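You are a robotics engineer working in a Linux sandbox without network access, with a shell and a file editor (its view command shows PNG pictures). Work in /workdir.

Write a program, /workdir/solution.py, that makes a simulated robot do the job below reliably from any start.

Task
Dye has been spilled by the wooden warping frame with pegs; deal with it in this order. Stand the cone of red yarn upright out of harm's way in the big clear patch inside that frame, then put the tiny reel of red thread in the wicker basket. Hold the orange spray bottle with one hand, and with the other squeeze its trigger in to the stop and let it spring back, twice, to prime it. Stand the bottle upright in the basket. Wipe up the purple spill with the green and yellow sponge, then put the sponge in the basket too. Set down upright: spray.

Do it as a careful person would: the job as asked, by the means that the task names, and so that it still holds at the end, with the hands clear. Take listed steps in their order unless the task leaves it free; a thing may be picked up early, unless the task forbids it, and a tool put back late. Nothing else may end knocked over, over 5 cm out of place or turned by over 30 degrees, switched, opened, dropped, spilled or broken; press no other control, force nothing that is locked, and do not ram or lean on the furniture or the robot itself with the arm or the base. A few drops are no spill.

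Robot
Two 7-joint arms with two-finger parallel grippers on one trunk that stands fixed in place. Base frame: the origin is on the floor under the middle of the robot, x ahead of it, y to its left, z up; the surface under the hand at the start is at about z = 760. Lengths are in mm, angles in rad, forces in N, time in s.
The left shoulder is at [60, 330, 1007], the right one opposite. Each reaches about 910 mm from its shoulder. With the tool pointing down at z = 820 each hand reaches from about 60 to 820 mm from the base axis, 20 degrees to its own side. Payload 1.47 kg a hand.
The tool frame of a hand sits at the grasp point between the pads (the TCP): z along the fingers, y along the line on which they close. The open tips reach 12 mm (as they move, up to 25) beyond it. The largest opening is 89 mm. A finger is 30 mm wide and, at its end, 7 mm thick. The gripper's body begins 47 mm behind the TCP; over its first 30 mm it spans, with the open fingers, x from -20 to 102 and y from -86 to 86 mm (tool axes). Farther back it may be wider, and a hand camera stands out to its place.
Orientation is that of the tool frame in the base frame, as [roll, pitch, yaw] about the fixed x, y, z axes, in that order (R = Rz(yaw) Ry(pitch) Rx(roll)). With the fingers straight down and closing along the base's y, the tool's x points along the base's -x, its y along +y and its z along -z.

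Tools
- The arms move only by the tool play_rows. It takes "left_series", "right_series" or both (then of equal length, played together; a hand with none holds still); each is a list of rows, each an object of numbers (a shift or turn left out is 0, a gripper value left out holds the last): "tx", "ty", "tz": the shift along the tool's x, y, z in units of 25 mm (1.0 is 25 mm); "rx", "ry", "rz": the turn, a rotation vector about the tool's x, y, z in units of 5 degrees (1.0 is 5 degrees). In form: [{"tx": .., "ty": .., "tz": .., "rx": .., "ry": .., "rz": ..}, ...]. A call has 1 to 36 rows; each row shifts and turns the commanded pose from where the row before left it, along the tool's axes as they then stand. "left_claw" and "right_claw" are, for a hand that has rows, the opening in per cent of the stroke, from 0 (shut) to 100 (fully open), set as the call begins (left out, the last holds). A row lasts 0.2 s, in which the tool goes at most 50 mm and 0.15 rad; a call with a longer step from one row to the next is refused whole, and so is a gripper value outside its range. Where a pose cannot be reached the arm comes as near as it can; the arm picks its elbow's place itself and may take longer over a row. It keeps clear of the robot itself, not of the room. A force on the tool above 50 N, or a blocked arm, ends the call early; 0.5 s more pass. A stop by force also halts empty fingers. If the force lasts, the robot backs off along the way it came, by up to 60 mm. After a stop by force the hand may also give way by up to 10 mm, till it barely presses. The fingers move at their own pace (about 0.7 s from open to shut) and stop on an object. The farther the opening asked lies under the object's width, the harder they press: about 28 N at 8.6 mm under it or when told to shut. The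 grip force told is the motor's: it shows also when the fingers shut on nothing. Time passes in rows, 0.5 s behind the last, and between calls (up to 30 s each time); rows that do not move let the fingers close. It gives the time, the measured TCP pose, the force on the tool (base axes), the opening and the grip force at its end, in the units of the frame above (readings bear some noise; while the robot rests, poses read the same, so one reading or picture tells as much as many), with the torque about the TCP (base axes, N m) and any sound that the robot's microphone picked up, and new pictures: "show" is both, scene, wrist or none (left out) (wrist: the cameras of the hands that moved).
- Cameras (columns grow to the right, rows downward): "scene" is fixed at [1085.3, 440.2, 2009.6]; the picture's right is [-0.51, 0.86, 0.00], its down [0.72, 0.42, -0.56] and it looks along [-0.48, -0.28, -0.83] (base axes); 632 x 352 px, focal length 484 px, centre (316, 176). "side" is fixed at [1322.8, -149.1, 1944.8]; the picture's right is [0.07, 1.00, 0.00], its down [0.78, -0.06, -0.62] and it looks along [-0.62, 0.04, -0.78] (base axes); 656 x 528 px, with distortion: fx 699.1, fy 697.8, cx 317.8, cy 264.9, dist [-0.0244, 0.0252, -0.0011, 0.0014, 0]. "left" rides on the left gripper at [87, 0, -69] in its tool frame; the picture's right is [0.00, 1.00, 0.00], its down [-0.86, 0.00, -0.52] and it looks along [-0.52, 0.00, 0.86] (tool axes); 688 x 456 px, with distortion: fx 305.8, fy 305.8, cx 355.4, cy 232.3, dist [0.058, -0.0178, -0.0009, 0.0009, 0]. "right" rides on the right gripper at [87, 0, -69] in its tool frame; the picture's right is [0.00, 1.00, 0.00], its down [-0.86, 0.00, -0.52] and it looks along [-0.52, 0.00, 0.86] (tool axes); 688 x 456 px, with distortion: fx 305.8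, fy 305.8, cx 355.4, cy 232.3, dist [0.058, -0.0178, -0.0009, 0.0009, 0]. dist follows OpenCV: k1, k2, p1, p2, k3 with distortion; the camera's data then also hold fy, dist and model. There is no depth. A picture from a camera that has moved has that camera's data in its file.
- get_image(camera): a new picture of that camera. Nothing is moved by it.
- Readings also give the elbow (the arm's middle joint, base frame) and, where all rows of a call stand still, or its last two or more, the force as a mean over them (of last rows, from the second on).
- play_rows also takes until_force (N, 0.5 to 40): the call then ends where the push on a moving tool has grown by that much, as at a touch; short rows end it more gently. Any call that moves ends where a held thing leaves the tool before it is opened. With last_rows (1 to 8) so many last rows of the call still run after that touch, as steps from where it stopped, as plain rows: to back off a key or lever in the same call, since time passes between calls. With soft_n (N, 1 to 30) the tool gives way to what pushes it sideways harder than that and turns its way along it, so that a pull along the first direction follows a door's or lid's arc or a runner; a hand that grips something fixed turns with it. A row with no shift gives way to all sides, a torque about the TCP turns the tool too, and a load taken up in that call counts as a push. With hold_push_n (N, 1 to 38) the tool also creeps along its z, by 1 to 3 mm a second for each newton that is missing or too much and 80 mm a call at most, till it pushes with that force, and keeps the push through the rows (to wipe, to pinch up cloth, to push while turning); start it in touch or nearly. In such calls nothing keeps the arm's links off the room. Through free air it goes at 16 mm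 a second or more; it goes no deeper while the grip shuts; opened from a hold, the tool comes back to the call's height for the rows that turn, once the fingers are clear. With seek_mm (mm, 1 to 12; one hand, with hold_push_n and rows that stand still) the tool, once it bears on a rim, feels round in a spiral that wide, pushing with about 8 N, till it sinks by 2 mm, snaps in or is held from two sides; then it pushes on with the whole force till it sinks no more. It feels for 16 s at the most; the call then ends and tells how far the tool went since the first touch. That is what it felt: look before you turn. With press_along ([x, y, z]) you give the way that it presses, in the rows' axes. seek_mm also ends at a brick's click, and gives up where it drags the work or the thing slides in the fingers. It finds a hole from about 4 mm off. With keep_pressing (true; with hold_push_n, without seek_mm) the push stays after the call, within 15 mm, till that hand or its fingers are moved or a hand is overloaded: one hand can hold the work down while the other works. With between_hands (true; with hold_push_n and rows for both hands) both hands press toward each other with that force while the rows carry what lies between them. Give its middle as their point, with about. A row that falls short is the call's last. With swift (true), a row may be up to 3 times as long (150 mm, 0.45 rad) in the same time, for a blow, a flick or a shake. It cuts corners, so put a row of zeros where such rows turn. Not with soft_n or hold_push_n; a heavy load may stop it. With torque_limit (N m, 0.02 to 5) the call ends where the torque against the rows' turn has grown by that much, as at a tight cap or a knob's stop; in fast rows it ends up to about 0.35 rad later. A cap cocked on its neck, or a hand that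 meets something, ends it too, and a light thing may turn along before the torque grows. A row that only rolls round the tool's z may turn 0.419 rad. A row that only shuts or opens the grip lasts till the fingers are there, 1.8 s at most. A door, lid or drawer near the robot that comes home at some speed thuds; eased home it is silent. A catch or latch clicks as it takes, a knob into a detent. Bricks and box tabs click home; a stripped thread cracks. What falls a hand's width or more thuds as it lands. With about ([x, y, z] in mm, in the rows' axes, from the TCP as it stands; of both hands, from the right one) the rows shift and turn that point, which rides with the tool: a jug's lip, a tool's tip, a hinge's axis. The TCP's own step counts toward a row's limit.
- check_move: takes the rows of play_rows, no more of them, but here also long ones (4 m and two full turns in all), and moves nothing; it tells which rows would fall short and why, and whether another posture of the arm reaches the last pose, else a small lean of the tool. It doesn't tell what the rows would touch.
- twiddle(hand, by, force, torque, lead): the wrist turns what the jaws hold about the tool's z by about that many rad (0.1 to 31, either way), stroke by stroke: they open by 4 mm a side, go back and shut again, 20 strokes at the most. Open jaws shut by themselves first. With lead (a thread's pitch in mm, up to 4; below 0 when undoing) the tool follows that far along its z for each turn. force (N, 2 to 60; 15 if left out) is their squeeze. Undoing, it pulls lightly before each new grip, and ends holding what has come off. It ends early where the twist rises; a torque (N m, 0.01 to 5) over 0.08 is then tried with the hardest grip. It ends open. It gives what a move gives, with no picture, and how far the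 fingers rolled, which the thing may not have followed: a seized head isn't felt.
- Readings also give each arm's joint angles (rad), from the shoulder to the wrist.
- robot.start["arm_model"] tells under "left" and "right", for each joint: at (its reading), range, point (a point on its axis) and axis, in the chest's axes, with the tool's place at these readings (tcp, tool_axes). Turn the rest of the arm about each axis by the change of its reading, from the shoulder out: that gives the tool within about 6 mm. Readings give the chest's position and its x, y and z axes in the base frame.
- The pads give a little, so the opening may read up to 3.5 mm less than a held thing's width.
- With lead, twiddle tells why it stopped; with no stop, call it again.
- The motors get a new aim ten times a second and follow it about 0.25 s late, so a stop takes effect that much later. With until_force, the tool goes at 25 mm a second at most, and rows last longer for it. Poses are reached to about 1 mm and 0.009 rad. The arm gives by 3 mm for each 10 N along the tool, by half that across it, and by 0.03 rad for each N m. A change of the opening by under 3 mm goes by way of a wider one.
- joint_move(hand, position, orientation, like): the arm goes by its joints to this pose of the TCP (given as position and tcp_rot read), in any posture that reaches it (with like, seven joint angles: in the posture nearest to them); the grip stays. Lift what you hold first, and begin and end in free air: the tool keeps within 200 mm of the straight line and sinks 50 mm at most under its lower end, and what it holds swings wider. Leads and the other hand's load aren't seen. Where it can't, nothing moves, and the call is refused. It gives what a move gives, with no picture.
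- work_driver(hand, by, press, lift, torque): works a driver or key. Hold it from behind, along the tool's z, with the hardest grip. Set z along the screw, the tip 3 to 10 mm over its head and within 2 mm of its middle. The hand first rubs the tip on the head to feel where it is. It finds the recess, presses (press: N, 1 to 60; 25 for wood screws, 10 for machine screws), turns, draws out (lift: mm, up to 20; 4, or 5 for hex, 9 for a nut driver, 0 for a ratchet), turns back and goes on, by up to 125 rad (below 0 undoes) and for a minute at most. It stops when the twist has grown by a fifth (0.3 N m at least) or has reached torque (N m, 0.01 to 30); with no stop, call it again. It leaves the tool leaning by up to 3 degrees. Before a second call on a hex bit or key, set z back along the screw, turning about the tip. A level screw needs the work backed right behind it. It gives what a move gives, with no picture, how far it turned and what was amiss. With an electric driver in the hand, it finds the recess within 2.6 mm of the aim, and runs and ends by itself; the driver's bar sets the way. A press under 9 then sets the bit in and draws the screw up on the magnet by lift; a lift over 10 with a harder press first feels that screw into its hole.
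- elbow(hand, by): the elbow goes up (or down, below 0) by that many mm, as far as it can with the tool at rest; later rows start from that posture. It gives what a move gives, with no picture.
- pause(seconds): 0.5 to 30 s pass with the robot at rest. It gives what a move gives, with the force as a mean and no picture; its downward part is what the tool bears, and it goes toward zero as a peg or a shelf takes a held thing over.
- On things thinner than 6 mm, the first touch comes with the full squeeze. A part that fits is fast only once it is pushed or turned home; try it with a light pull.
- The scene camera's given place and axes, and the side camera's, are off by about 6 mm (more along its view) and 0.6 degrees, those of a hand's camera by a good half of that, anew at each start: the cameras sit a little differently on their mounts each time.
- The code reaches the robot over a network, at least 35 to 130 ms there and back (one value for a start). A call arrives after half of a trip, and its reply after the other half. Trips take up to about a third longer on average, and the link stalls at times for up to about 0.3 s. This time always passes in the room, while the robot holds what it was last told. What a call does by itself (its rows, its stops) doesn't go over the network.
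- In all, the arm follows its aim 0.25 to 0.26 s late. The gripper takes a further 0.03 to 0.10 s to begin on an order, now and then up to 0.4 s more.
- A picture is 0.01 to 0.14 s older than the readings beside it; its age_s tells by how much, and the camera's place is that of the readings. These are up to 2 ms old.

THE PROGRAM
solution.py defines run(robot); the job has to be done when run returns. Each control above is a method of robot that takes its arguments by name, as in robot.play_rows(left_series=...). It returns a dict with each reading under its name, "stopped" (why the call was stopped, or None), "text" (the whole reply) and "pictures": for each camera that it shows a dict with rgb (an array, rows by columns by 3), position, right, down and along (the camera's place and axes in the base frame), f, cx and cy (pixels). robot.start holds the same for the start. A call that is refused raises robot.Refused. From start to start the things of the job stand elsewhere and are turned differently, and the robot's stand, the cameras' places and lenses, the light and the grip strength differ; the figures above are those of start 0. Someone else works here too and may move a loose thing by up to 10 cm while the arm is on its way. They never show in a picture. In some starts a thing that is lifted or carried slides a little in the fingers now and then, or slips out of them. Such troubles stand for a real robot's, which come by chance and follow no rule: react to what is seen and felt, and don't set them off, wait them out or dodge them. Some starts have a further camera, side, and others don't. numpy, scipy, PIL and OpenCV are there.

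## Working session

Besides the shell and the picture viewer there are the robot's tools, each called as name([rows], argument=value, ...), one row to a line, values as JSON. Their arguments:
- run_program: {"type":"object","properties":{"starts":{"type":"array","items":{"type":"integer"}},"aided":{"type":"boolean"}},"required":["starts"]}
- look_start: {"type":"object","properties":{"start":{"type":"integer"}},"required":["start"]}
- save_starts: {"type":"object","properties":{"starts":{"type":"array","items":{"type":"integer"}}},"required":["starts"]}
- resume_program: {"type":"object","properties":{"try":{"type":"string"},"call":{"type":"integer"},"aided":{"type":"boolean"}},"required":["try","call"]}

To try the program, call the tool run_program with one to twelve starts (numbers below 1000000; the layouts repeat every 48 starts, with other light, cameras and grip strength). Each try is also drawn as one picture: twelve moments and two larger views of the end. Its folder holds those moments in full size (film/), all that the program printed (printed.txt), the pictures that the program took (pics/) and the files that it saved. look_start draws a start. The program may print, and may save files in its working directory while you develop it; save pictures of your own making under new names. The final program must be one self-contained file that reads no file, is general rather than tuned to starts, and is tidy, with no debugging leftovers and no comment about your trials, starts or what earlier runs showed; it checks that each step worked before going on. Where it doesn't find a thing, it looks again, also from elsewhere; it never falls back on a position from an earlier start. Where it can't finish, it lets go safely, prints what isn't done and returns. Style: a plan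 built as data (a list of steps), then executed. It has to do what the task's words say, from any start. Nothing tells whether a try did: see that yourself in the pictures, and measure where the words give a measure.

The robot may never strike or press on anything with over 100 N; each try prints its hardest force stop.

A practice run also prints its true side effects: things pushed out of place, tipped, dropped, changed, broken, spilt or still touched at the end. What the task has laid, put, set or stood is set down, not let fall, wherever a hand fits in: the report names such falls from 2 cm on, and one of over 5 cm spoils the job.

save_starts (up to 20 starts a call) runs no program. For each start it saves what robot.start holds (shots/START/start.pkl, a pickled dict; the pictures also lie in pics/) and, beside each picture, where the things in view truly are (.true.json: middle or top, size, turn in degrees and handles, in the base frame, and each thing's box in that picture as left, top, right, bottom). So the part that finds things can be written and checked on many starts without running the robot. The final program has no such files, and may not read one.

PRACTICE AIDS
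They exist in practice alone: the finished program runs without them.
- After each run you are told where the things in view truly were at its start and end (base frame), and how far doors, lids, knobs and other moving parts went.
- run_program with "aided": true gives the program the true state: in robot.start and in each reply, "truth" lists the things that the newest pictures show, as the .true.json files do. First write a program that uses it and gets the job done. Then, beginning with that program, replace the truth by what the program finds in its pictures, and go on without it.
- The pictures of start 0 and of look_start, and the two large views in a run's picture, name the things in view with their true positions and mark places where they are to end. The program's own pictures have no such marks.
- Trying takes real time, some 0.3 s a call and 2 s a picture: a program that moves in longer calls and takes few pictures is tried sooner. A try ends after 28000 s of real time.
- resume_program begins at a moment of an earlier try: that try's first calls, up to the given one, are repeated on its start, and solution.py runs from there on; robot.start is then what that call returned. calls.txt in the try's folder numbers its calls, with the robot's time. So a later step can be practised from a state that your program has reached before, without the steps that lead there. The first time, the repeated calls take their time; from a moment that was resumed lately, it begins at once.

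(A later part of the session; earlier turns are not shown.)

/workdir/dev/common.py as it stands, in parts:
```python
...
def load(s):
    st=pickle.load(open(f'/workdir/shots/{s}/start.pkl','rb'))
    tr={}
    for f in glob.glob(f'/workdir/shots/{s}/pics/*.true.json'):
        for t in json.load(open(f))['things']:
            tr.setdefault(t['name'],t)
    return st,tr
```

```bash
cd /workdir; ls -R runs/004_start0 | head -80; head -c 6000 runs/004_start0/printed.txt; head -20 runs/004_start0/calls.txt
```

```text
runs/004_start0:
calls.txt
film
film.png
log.pkl
pics
printed.txt
solution.py

runs/004_start0/film:
00_0s.png
01_7s.png
02_13s.png
03_20s.png
04_26s.png
05_34s.png
06_34s.png
07_40s.png
08_46s.png
09_52s.png
10_55s.png
11_55s.png

runs/004_start0/pics:
000_left.json
000_left.png
000_right.json
000_right.png
000_scene.json
000_scene.png
000_side.json
000_side.png
002_left.json
002_left.png
006_left.json
006_left.png
009_left.json
009_left.png
011_left.json
011_left.png
014_left.json
014_left.png
016_left.json
016_left.png
018_left.json
018_left.png
021_left.json
021_left.png
025_right.json
025_right.png
027_right.json
027_right.png
029_right.json
029_right.png
033_right.json
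033_right.png
035_right.json
035_right.png
039_right.json
039_right.png
041_right.json
041_right.png
043_right.json
043_right.png
047_right.json
047_right.png
049_right.json
049_right.png
052_right.json
052_right.png
054_scene.json
054_scene.png
055_side.json
055_side.png
['Refused', 'start']
dict_keys(['stopped', 'text', 'clock', 'left_position', 'left_tcp_rot', 'left_contact_force', 'left_moment', 'left_gripper_width', 'left_grasp_force', 'left_joint angles', 'left_elbow', 'right_position', 'right_tcp_rot', 'right_contact_force', 'right_moment', 'right_gripper_width', 'right_grasp_force', 'right_joint angles', 'right_elbow', 'chest position', 'chest axes', 'truth', 'pictures', 'arm_model'])
left -> [ 300.  400. 1150.] err [ 1.6  0.8 -0.6] 0.31 q [1.197, -1.126, -0.56, 2.044, -0.581, 2.072, -2.517] F [0.5, 0.6, 0.0] w 89.0 stop None
clock: 2.2
left_position: [301.6, 400.8, 1149.4]
left_tcp_rot: [-3.138, 0.004, -3.142]
left_contact_force: [0.5, 0.6, 0.0]
left_moment: [-0.02, -0.01, 0.03]
left_gripper_width: 89.0
left_grasp_force: 0.0
left_joint angles: [1.197, -1.126, -0.56, 2.044, -0.581, 2.072, -2.517]
left_elbow: [-3.0, 567.8, 1169.5]
right_position: [445.5, -224.9, 1070.6]
right_tcp_rot: [3.142, 0.0, 3.139]
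right_contact_force: [-0.3, 0.6, 0.3]
right_moment: [0.0, -0.01, -0.02]
right_gripper_width: 89.2
right_grasp_force: 0.1
right_joint angles: [1.7, -0.726, -1.011, 1.981, -0.597, 1.597, -2.332]
right_elbow: [126.3, -495.1, 1240.4]
left joints allow a turn about the tool's z of: [1.396, -6.283]
chest position: [-0.1, -0.0, 1007.0]
chest axes: [[1.0, 0.0001, 0.0001], [-0.0001, 1.0, 0.0], [-0.0001, 0.0, 1.0]]
dict_keys(['stopped', 'text', 'taken', 'truth', 'pictures'])
taken
left hand would fall short: row 1 (row 1: joint 1 at its end (1 is at the shoulder); short by 132.0 mm and 0.0 rad; no clear posture reaches the last pose from here)
{'stopped': None, 'text': 'every row is in reach', 'every row is in reach': '', 'truth': [{'name': 'small yarn cone', 'centre': [491.0, 50.0, 847.0], 'size': [82.0, 82.0, 174.0], 'yaw': -134.0, 'tilt': 0, 'foot_top_z': [760.0, 934.0]}, {'name': 'space inside the warping board', 'top': [750.0, 70.0, 760.0], 'size': [170.0, 140.0], 'yaw': -90.0}, {'name': 'thread spool', 'centre': [454.0, -265.0, 781.0], 'size': [28.0, 28.0, 43.0], 'yaw': 68.0, 'tilt': 0, 'foot_top_z': [760.0, 803.0]}, {'name': 'wicker basket', 'centre': [361.0, 256.0, 805.0], 'size': [190.0, 190.0, 90.0], 'yaw': -43.0, 'tilt': 0, 'foot_top_z': [760.0, 850.0]}, {'name': 'stain remover spray', 'centre': [323.0, -446.0, 872.0], 'size': [99.0, 52.0, 225.0], 'yaw': 180.0, 'tilt': 0, 'foot_top_z': [760.0, 985.0]}, {'name': 'stain remover spray trigger', 'centre': [354.0, -446.0, 940.0], 'handles': [[361.0, -446.0, 935.0]], 'moves': 'turns', 'axis': [0.0, 1.0, 0.0], 'pivot': [350.0, -446.0, 963.0], 'now': -0.0, 'shut_open': [0.0, 20.0]}, {'name': 'basket', 'top': [361.0, 256.0, 768.0], 'size': [132.0, 132.0], 'yaw': -43.0}, {'name': 'sponge', 'centre': [329.0, 7.0, 776.0], 'corners':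 [[382.0, -3.0, 763.0], [318.0, 60.0, 777.0], [276.0, 17.0, 763.0], [340.0, -46.0, 763.0]], 'top_z': 792.0}, {'name': 'taut yarn hank', 'centre': [626.0, -50.0, 813.0], 'size': [550.0, 46.0, 46.0], 'yaw': -90.0, 'tilt': 0, 'foot_top_z': [790.0, 836.0]}], 'pictures': {}}
left -> [ 420.  256. 1050.] err [-1.1 -0.3  1.1] 0.52 q [2.044, -0.585, -1.527, 1.677, -0.284, 1.965, -2.519] F [0.4, 0.6, -0.1] w 89.0 stop None
left -> [ 361.  256. 1000.] err [-0.4  0.  -1.2] 0.47 q [1.508, -1.08, -0.855, 2.412, -0.733, 1.599, -2.916] F [-0.4, 0.1, 0.0] w 89.0 stop None
left -> [ 400.  290. 1000.] err [-0.1 -1.5 -0.9] 0.55 q [1.196, -0.744, -0.84, 2.344, -0.532, 1.382, -1.693] F [-0.5, 1.1, -0.8] w 89.0 stop None
left -> [ 600.   70. 1100.] err [-1.9  2.2 -1.5] 0.39 q [3.025, -0.717, -2.0, 0.955, -0.661, 1.784, -2.403] F [0.5, -0.3, -0.5] w 89.0 stop None
left -> [ 650.   70. 1080.] err [ 0.2 -1.4  1.7] 0.14 q [2.822, -0.59, -1.979, 1.344, -0.792, 1.299, -2.311] F [-0.3, 0.5, 0.1] w 89.0 stop None
left -> [ 600.  200. 1080.] err [ 1.1 -1.8 -0.2] 0.03 q [2.496, -0.665, -1.744, 1.312, -0.658, 1.669, -3.037] F [-0.4, 2.0, 1.2] w 89.0 stop None
left -> [ 620.  -50. 1050.] err [-0.5  0.6 -0.1] 0.35 q [2.944, -0.813, -1.829, 1.293, -0.883, 1.251, -2.822] F [-0.1, -0.1, 0.5] w 89.0 stop None
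left -> [ 300.  400. 1150.] err [ 2.2  1.  -1.2] 0.35 q [1.192, -1.117, -0.565, 2.042, -0.578, 2.068, -2.529] F [0.0, -0.3, 0.0] w 89.0 stop None
right -> [ 600. -200. 1100.] err [-1.2  1.3  0.3] 0.23 q [2.529, -0.663, -1.742, 1.237, -0.658, 1.733, -2.52] F [0.7, -0.6, -0.4] w 89.2 stop None
right -> [ 600. -100. 1100.] err [ 1.7 -1.1 -1.2] 0.17 q [2.875, -0.787, -1.768, 1.018, -0.801, 1.824, -2.89] F [0.1, 0.7, 0.8] w 89.2 stop None
right -> [ 450. -100. 1100.] err [ 0.7 -0.4  0. ] 0.24 q [2.583, -0.625, -1.634, 1.368, -0.356, 1.92, -2.234] F [0.2, -0.4, 0.4] w 89.2 stop None
right -> [ 350. -200. 1100.] err [-1.  -0.4  0.8] 0.19 q [1.281, -0.686, -0.565, 2.136, -0.349, 1.609, -0.761] F [-1.0, 0.8, 0.8] w 89.2 stop None
right -> [ 330. -290. 1000.] err [1.6 1.  0.7] 0.33 q [1.133, -0.859, -0.609, 2.482, -0.572, 1.559, -0.792] F [1.6, -1.0, -0.2] w 89.2 stop None
right -> [ 330. -290.  950.] err [-2.1 -1.1 -0.5] 0.37 q [1.155, -0.588, -0.546, 2.559, -0.667, 1.529, -0.648] F [1.1, -0.3, -0.1] w 89.2 stop None
right -> [ 330. -290. 1100.] err [-0.9  1.2  1.7] 0.54 q [1.161, -0.902, -0.559, 2.211, -0.438, 1.742, -0.862] F [0.4, 0.5, 0.9] w 89.2 stop None
right -> [ 323. -446. 1080.] err [-0.3 -0.9 -2.5] 0.6 q [0.998, -1.157, -0.714, 2.22, -0.672, 1.878, -1.147] F [0.3, 0.7, -0.1] w 89.2 stop None
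right -> [ 323. -446. 1080.] err [1.1 0.7 0.2] 0.33 q [1.395, -1.44, -0.658, 2.161, -0.841, 2.189, -2.426] F [0.3, 0.2, -0.3] w 89.2 stop None
right -> [ 400. -446. 1080.] err [0.7 0.6 0.3] 0.43 q [1.714, -1.155, -1.012, 1.703, -0.806, 2.307, -2.489] F [-0.8, 0.4, 0.3] w 89.2 stop None
right -> [ 400. -250. 1080.] err [0.5 0.  3.2] 0.24 q [1.833, -1.094, -0.855, 2.046, -0.782, 1.885, -2.096] F [0.0, 0.1, 0.2] w 89.2 stop None
right -> [ 454. -265.  900.] err [-1.1  0.5 -2.9] 0.26 q [1.817, -1.272, -1.272, 2.3, -1.15, 1.585, -2.115] F [0.5, 0.5, 0.0] w 89.2 stop None
right -> [ 400. -120.  900.] err [-1.1  0.4 -0.7] 0.56 q [2.11 2.2 s play_rows
2 2.3 s get_image
3 2.4 s check_move
4 2.5 s check_move
5 4.3 s play_rows
6 4.4 s get_image
7 6.7 s play_rows
8 6.8 s get_image
9 10.2 s play_rows
10 10.5 s get_image
11 13.5 s play_rows
12 13.6 s get_image
13 15.5 s play_rows
14 15.6 s get_image
15 17.6 s play_rows
16 17.7 s get_image
17 20.4 s play_rows
18 20.5 s get_image
19 25.0 s play_rows
20 26.4 s play_rows
```

```bash
cd /workdir/dev; cat > sheet.py <<'E'
import cv2,sys,glob,numpy as np,os
out=sys.argv[1]; cols=int(sys.argv[2]); fs=sys.argv[3:]
ims=[]
for f in fs:
    im=cv2.imread(f); c=np.zeros((456,688,3),np.uint8)
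    k=min(688/im.shape[1],456/im.shape[0]); im=cv2.resize(im,None,fx=k,fy=k,interpolation=cv2.INTER_AREA)[:456,:688]
    c[:im.shape[0],:im.shape[1]]=im
    cv2.putText(c,os.path.basename(f),(5,20),0,0.6,(0,255,255),2); ims.append(c)
while len(ims)%cols: ims.append(np.zeros_like(ims[0]))
cv2.imwrite(out,np.vstack([np.hstack(ims[i:i+cols]) for i in range(0,len(ims),cols)]))
E
P=../runs/004_start0/pics; python3 sheet.py s1.png 3 $P/0{06,09,11,14,16,18,21}_left.png $P/0{25,27}_right.png;  python3 sheet.py s2.png 3 $P/0{29,33,35,39,41,43,47,49,52}_right.png
```

```text
(no output)
```

View /workdir/dev/s1.png

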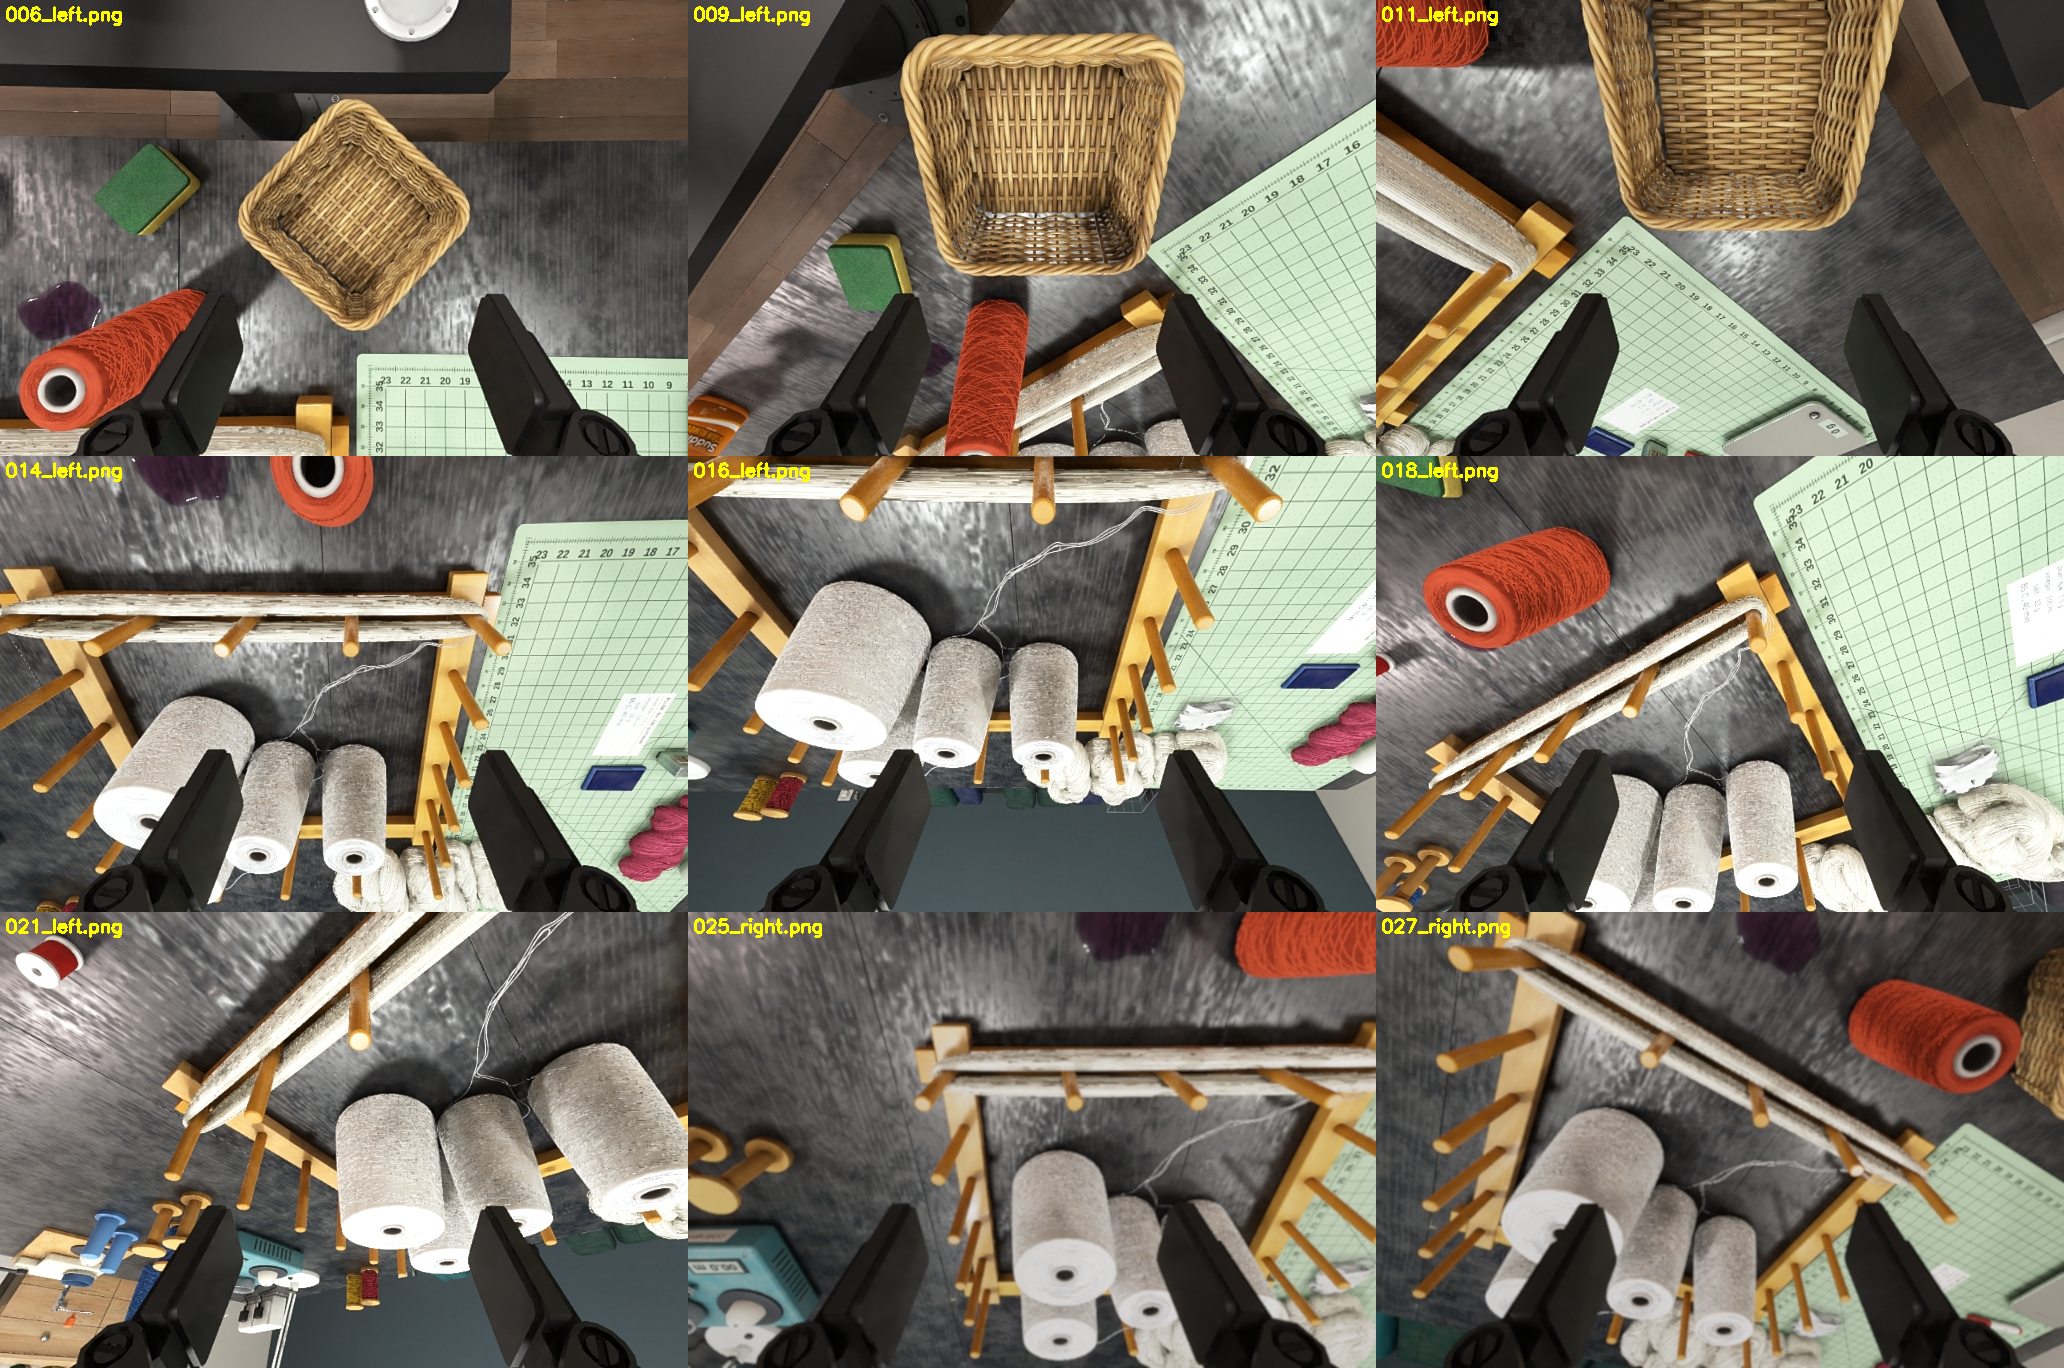

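View /workdir/dev/s2.png

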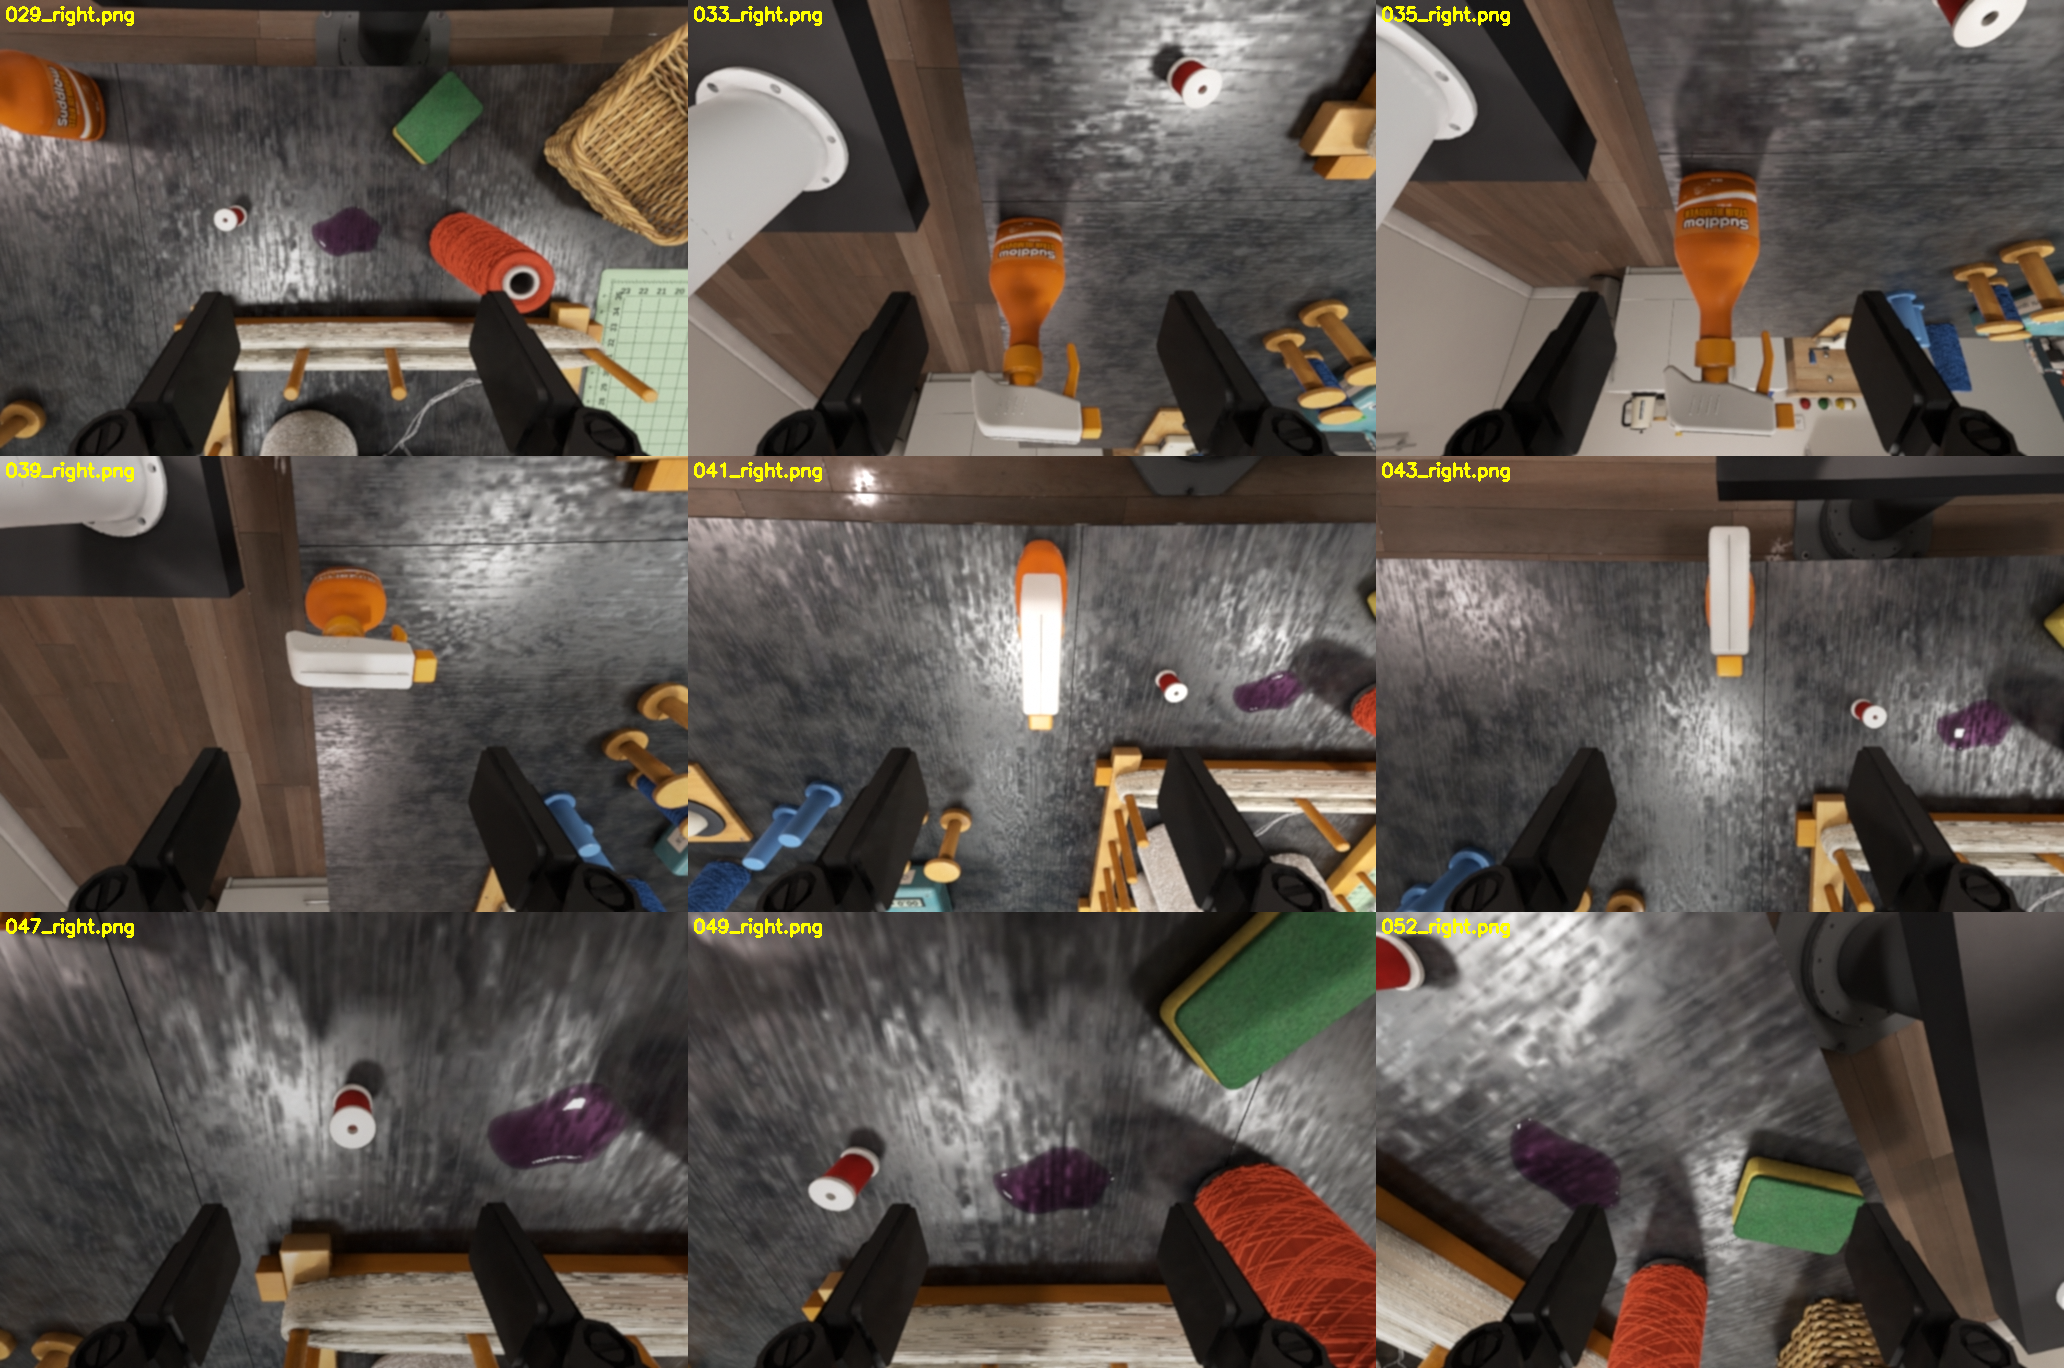

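```bash
cd /workdir/dev; cat > rect.py <<'E'
import numpy as np, cv2, json
def loadpic(path):
    p=json.load(open(path+'.json')); p['rgb']=cv2.imread(path+'.png')[:,:,::-1]; return p
def project(p,P):
    P=np.asarray(P,float); d=P-np.array(p['position'])
    z=d@np.array(p['along']); x=d@np.array(p['right'])/z; y=d@np.array(p['down'])/z
    k=p.get('dist')
    if k is not None:
        r2=x*x+y*y; f=1+k[0]*r2+k[1]*r2**2+k[4]*r2**3
        x,y=x*f+2*k[2]*x*y+k[3]*(r2+2*x*x), y*f+k[2]*(r2+2*y*y)+2*k[3]*x*y
        x=np.where((z>0)&(r2<2.5),x,-9)
    return np.stack([p['f']*x+p['cx'],p.get('fy',p['f'])*y+p['cy']],-1)
def ray(p,uv):
    K=np.array([[p['f'],0,p['cx']],[0,p.get('fy',p['f']),p['cy']],[0,0,1]])
    n=cv2.undistortPoints(np.array(uv,float).reshape(-1,1,2),K,np.array(p.get('dist',[0]*5),float)).reshape(-1,2)
    d=n[:,:1]*np.array(p['right'])+n[:,1:]*np.array(p['down'])+np.array(p['along'])
    return d/np.linalg.norm(d,axis=1,keepdims=True)
def tri(obs):
    A=np.zeros((3,3));b=np.zeros(3)
    for p,uv in obs:
        d=ray(p,uv)[0]; M=np.eye(3)-np.outer(d,d); A+=M; b+=M@np.array(p['position'])
    X=np.linalg.solve(A,b)
    return X.round(1),[np.linalg.norm(project(p,X)-uv).round(1) for p,uv in obs]
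def rect(p,o,u,v,ur,vr,k,step=10):
    us=np.arange(ur[0],ur[1],1/k); vs=np.arange(vr[1],vr[0],-1/k)
    U,V=np.meshgrid(us,vs); P=np.array(o)+U[...,None]*np.array(u)+V[...,None]*np.array(v)
    m=project(p,P).astype(np.float32)
    im=cv2.remap(np.ascontiguousarray(p['rgb'][:,:,::-1]),m[...,0],m[...,1],cv2.INTER_CUBIC)
    g=im.copy()
    for a in range(int(np.ceil(ur[0]/step))*step,ur[1],step):
        x=int(round((a-ur[0])*k)); cv2.line(g,(x,0),(x,im.shape[0]),(255,255,0),1)
    for a in range(int(np.ceil(vr[0]/step))*step,vr[1],step):
        y=int(round((vr[1]-a)*k)); cv2.line(g,(0,y),(im.shape[1],y),(255,255,0),1)
    im=cv2.addWeighted(im,0.7,g,0.3,0)
    for a in range(int(np.ceil(ur[0]/step/2))*step*2,ur[1],step*2): cv2.putText(im,str(a),(int((a-ur[0])*k)-10,12),0,0.42,(0,255,255),1)
    for a in range(int(np.ceil(vr[0]/step))*step,vr[1],step): cv2.putText(im,str(a),(0,int((vr[1]-a)*k)+4),0,0.42,(0,255,255),1)
    return im
E
python3 - <<'E'
from rect import *
P='../runs/004_start0/pics/'
a=rect(loadpic(P+'035_right'),[323,-446,760],[1,0,0],[0,0,1],(-70,70),(-10,240),4.5)
b=rect(loadpic(P+'033_right'),[323,-446,760],[1,0,0],[0,0,1],(-70,70),(-10,240),4.5)
c=rect(loadpic(P+'043_right'),[323,-446,760+220],[0,1,0],[1,0,0],(-40,40),(-125,125),4.5)
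cv2.imwrite('r.png',np.hstack([a,b,c]))
E
```

```text
(no output)
```

View /workdir/dev/r.png

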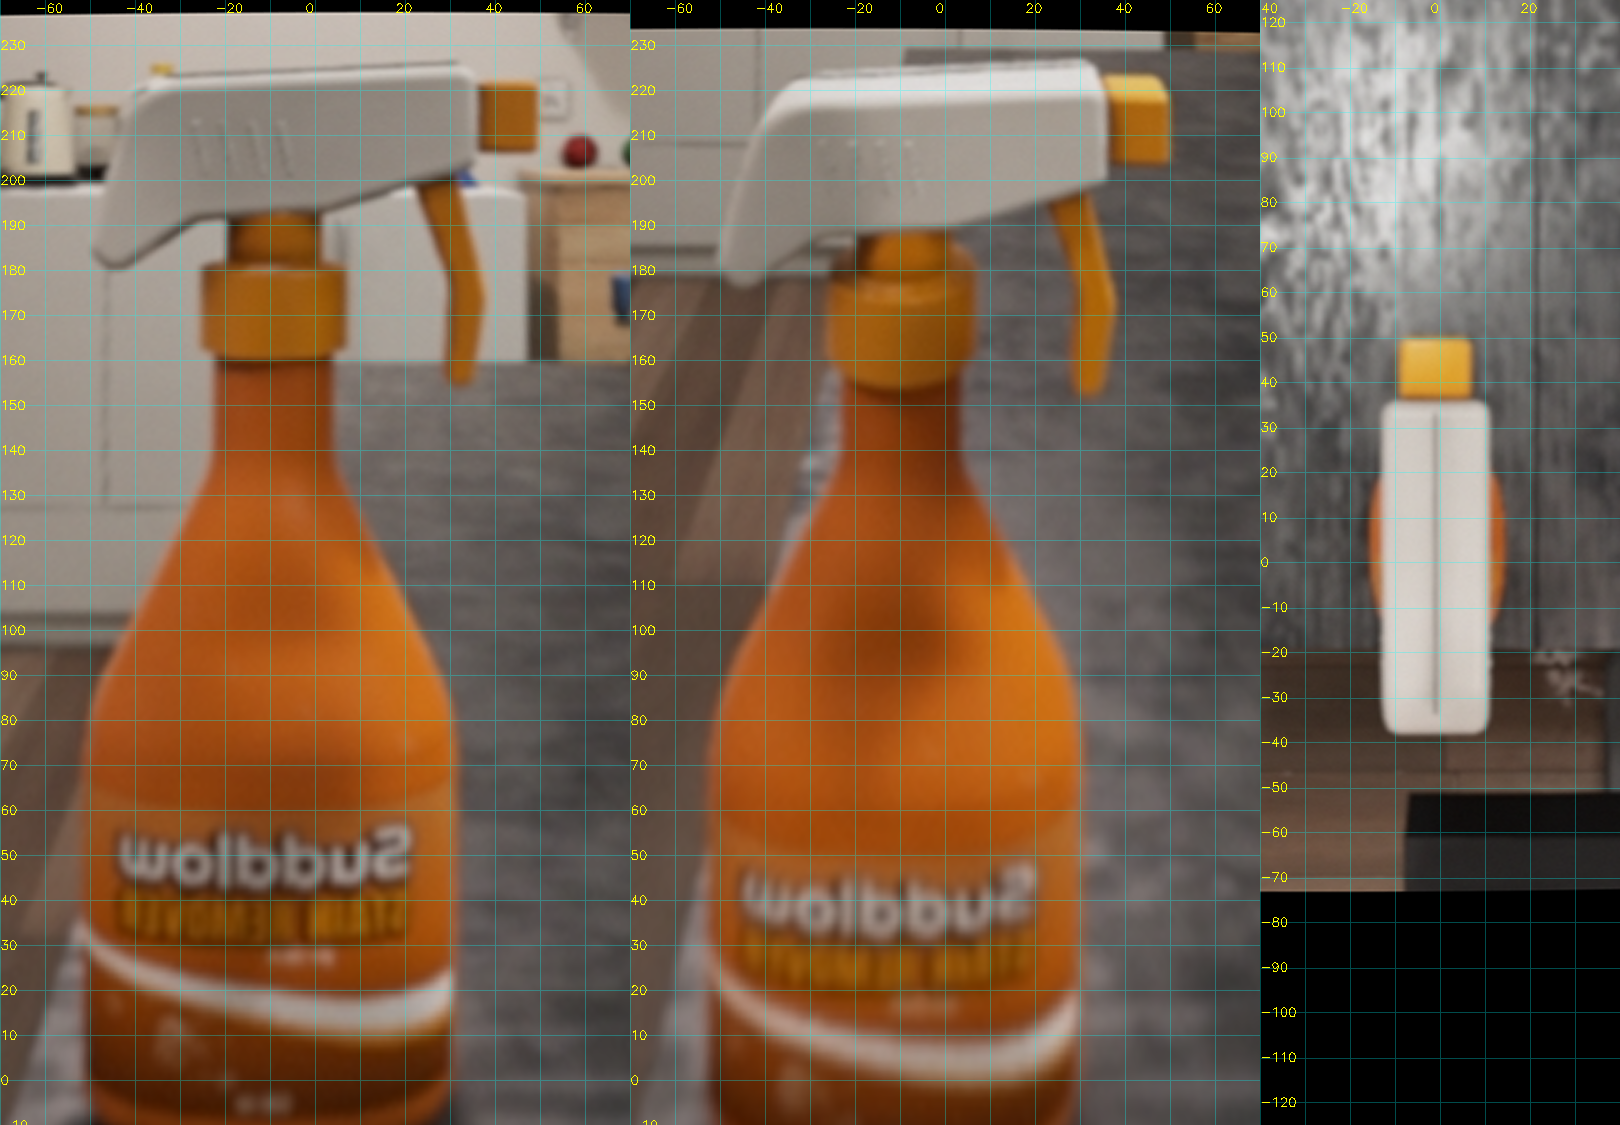

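```bash
cd /workdir/dev; python3 - <<'E'
from rect import *
P='../runs/004_start0/pics/'
L={k:loadpic(P+k) for k in ['006_left','009_left','011_left','014_left','016_left','018_left','021_left','025_right','027_right','029_right','047_right','049_right','052_right']}
print('peg5',tri([(L['014_left'],(502,192)),(L['016_left'],(580,52)),(L['027_right'],(574,305))]))
print('peg4',tri([(L['014_left'],(351,193)),(L['016_left'],(355,57)),(L['018_left'],(254,254)),(L['021_left'],(359,128))]))
print('peg3',tri([(L['014_left'],(225,192)),(L['016_left'],(165,52)),(L['025_right'],(510,191))]))
print('peg2',tri([(L['014_left'],(93,192)),(L['025_right'],(387,191))]))
print('side peg',tri([(L['014_left'],(483,266)),(L['016_left'],(519,167))]))
print('side peg2',tri([(L['014_left'],(468,322)),(L['016_left'],(480,231))]))
print('whiteC',tri([(L['014_left'],(353,402)),(L['016_left'],(355,300)),(L['018_left'],(390,425)),(L['027_right'],(347,418)),(L['021_left'],(655,281))]))
print('whiteB',tri([(L['014_left'],(257,400)),(L['016_left'],(258,298)),(L['025_right'],(462,399)),(L['027_right'],(264,389))]))
print('whiteA',tri([(L['016_left'],(137,267)),(L['025_right'],(378,363)),(L['021_left'],(391,318))]))
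print('red',tri([(L['006_left'],(61,390)),(L['018_left'],(93,152)),(L['029_right'],(521,283)),(L['027_right'],(597,142))]))
a=rect(L['014_left'],[0,0,760],[0,1,0],[-1,0,0],(-350,300),(-1050,-500),1.5,20)
b=rect(L['014_left'],[0,0,790],[0,1,0],[-1,0,0],(-350,300),(-1050,-500),1.5,20)
c45=np.radians(-43);u=[np.cos(c45),np.sin(c45),0];v=[-u[1],u[0],0]
c=rect(L['006_left'],[361,256,845],u,v,(-108,108),(-108,108),3,10)
d=rect(L['006_left'],[361,256,768],u,v,(-108,108),(-108,108),3,10)
e=rect(L['052_right'],[491,50,760],[-.68,.73,0],[0,0,1],(-108,108),(-16,200),3,10)
e=rect(L['009_left'],[491,50,760],[.84,.54,0],[0,0,1],(-108,108),(-16,200),3,10)
top=np.hstack([a,b]);bot=np.hstack([c,d,e])
W=max(top.shape[1],bot.shape[1])
cv2.imwrite('r.png',np.vstack([np.pad(x,((0,0),(0,W-x.shape[1]),(0,0))) for x in (top,bot)]))
E
```

```text
peg5 (array([630.1, 209.8, 898.9]), [np.float64(1.6), np.float64(3.1), np.float64(2.2)])
peg4 (array([604.7,  50.6, 958.4]), [np.float64(23.7), np.float64(38.6), np.float64(63.5), np.float64(256.1)])
peg3 (array([630.3, -52.7, 899.3]), [np.float64(1.7), np.float64(2.8), np.float64(0.2)])
peg2 (array([ 628.2, -168.5,  902. ]), [np.float64(0.2), np.float64(0.2)])
side peg (array([704.4, 198.9, 919.9]), [np.float64(1.8), np.float64(2.5)])
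side peg2 (array([790. , 198.9, 915.4]), [np.float64(2.7), np.float64(3.3)])
whiteC (array([918.1,  67.1, 932.4]), [np.float64(0.8), np.float64(1.1), np.float64(0.7), np.float64(0.7), np.float64(1.2)])
whiteB (array([910.6, -58.3, 933. ]), [np.float64(1.1), np.float64(0.9), np.float64(0.6), np.float64(1.0)])
whiteA (array([ 836.5, -171.7,  933.3]), [np.float64(2.4), np.float64(1.0), np.float64(2.0)])
red (array([492.4,  47.4, 928.8]), [np.float64(1.2), np.float64(0.9), np.float64(1.4), np.float64(1.4)])
```

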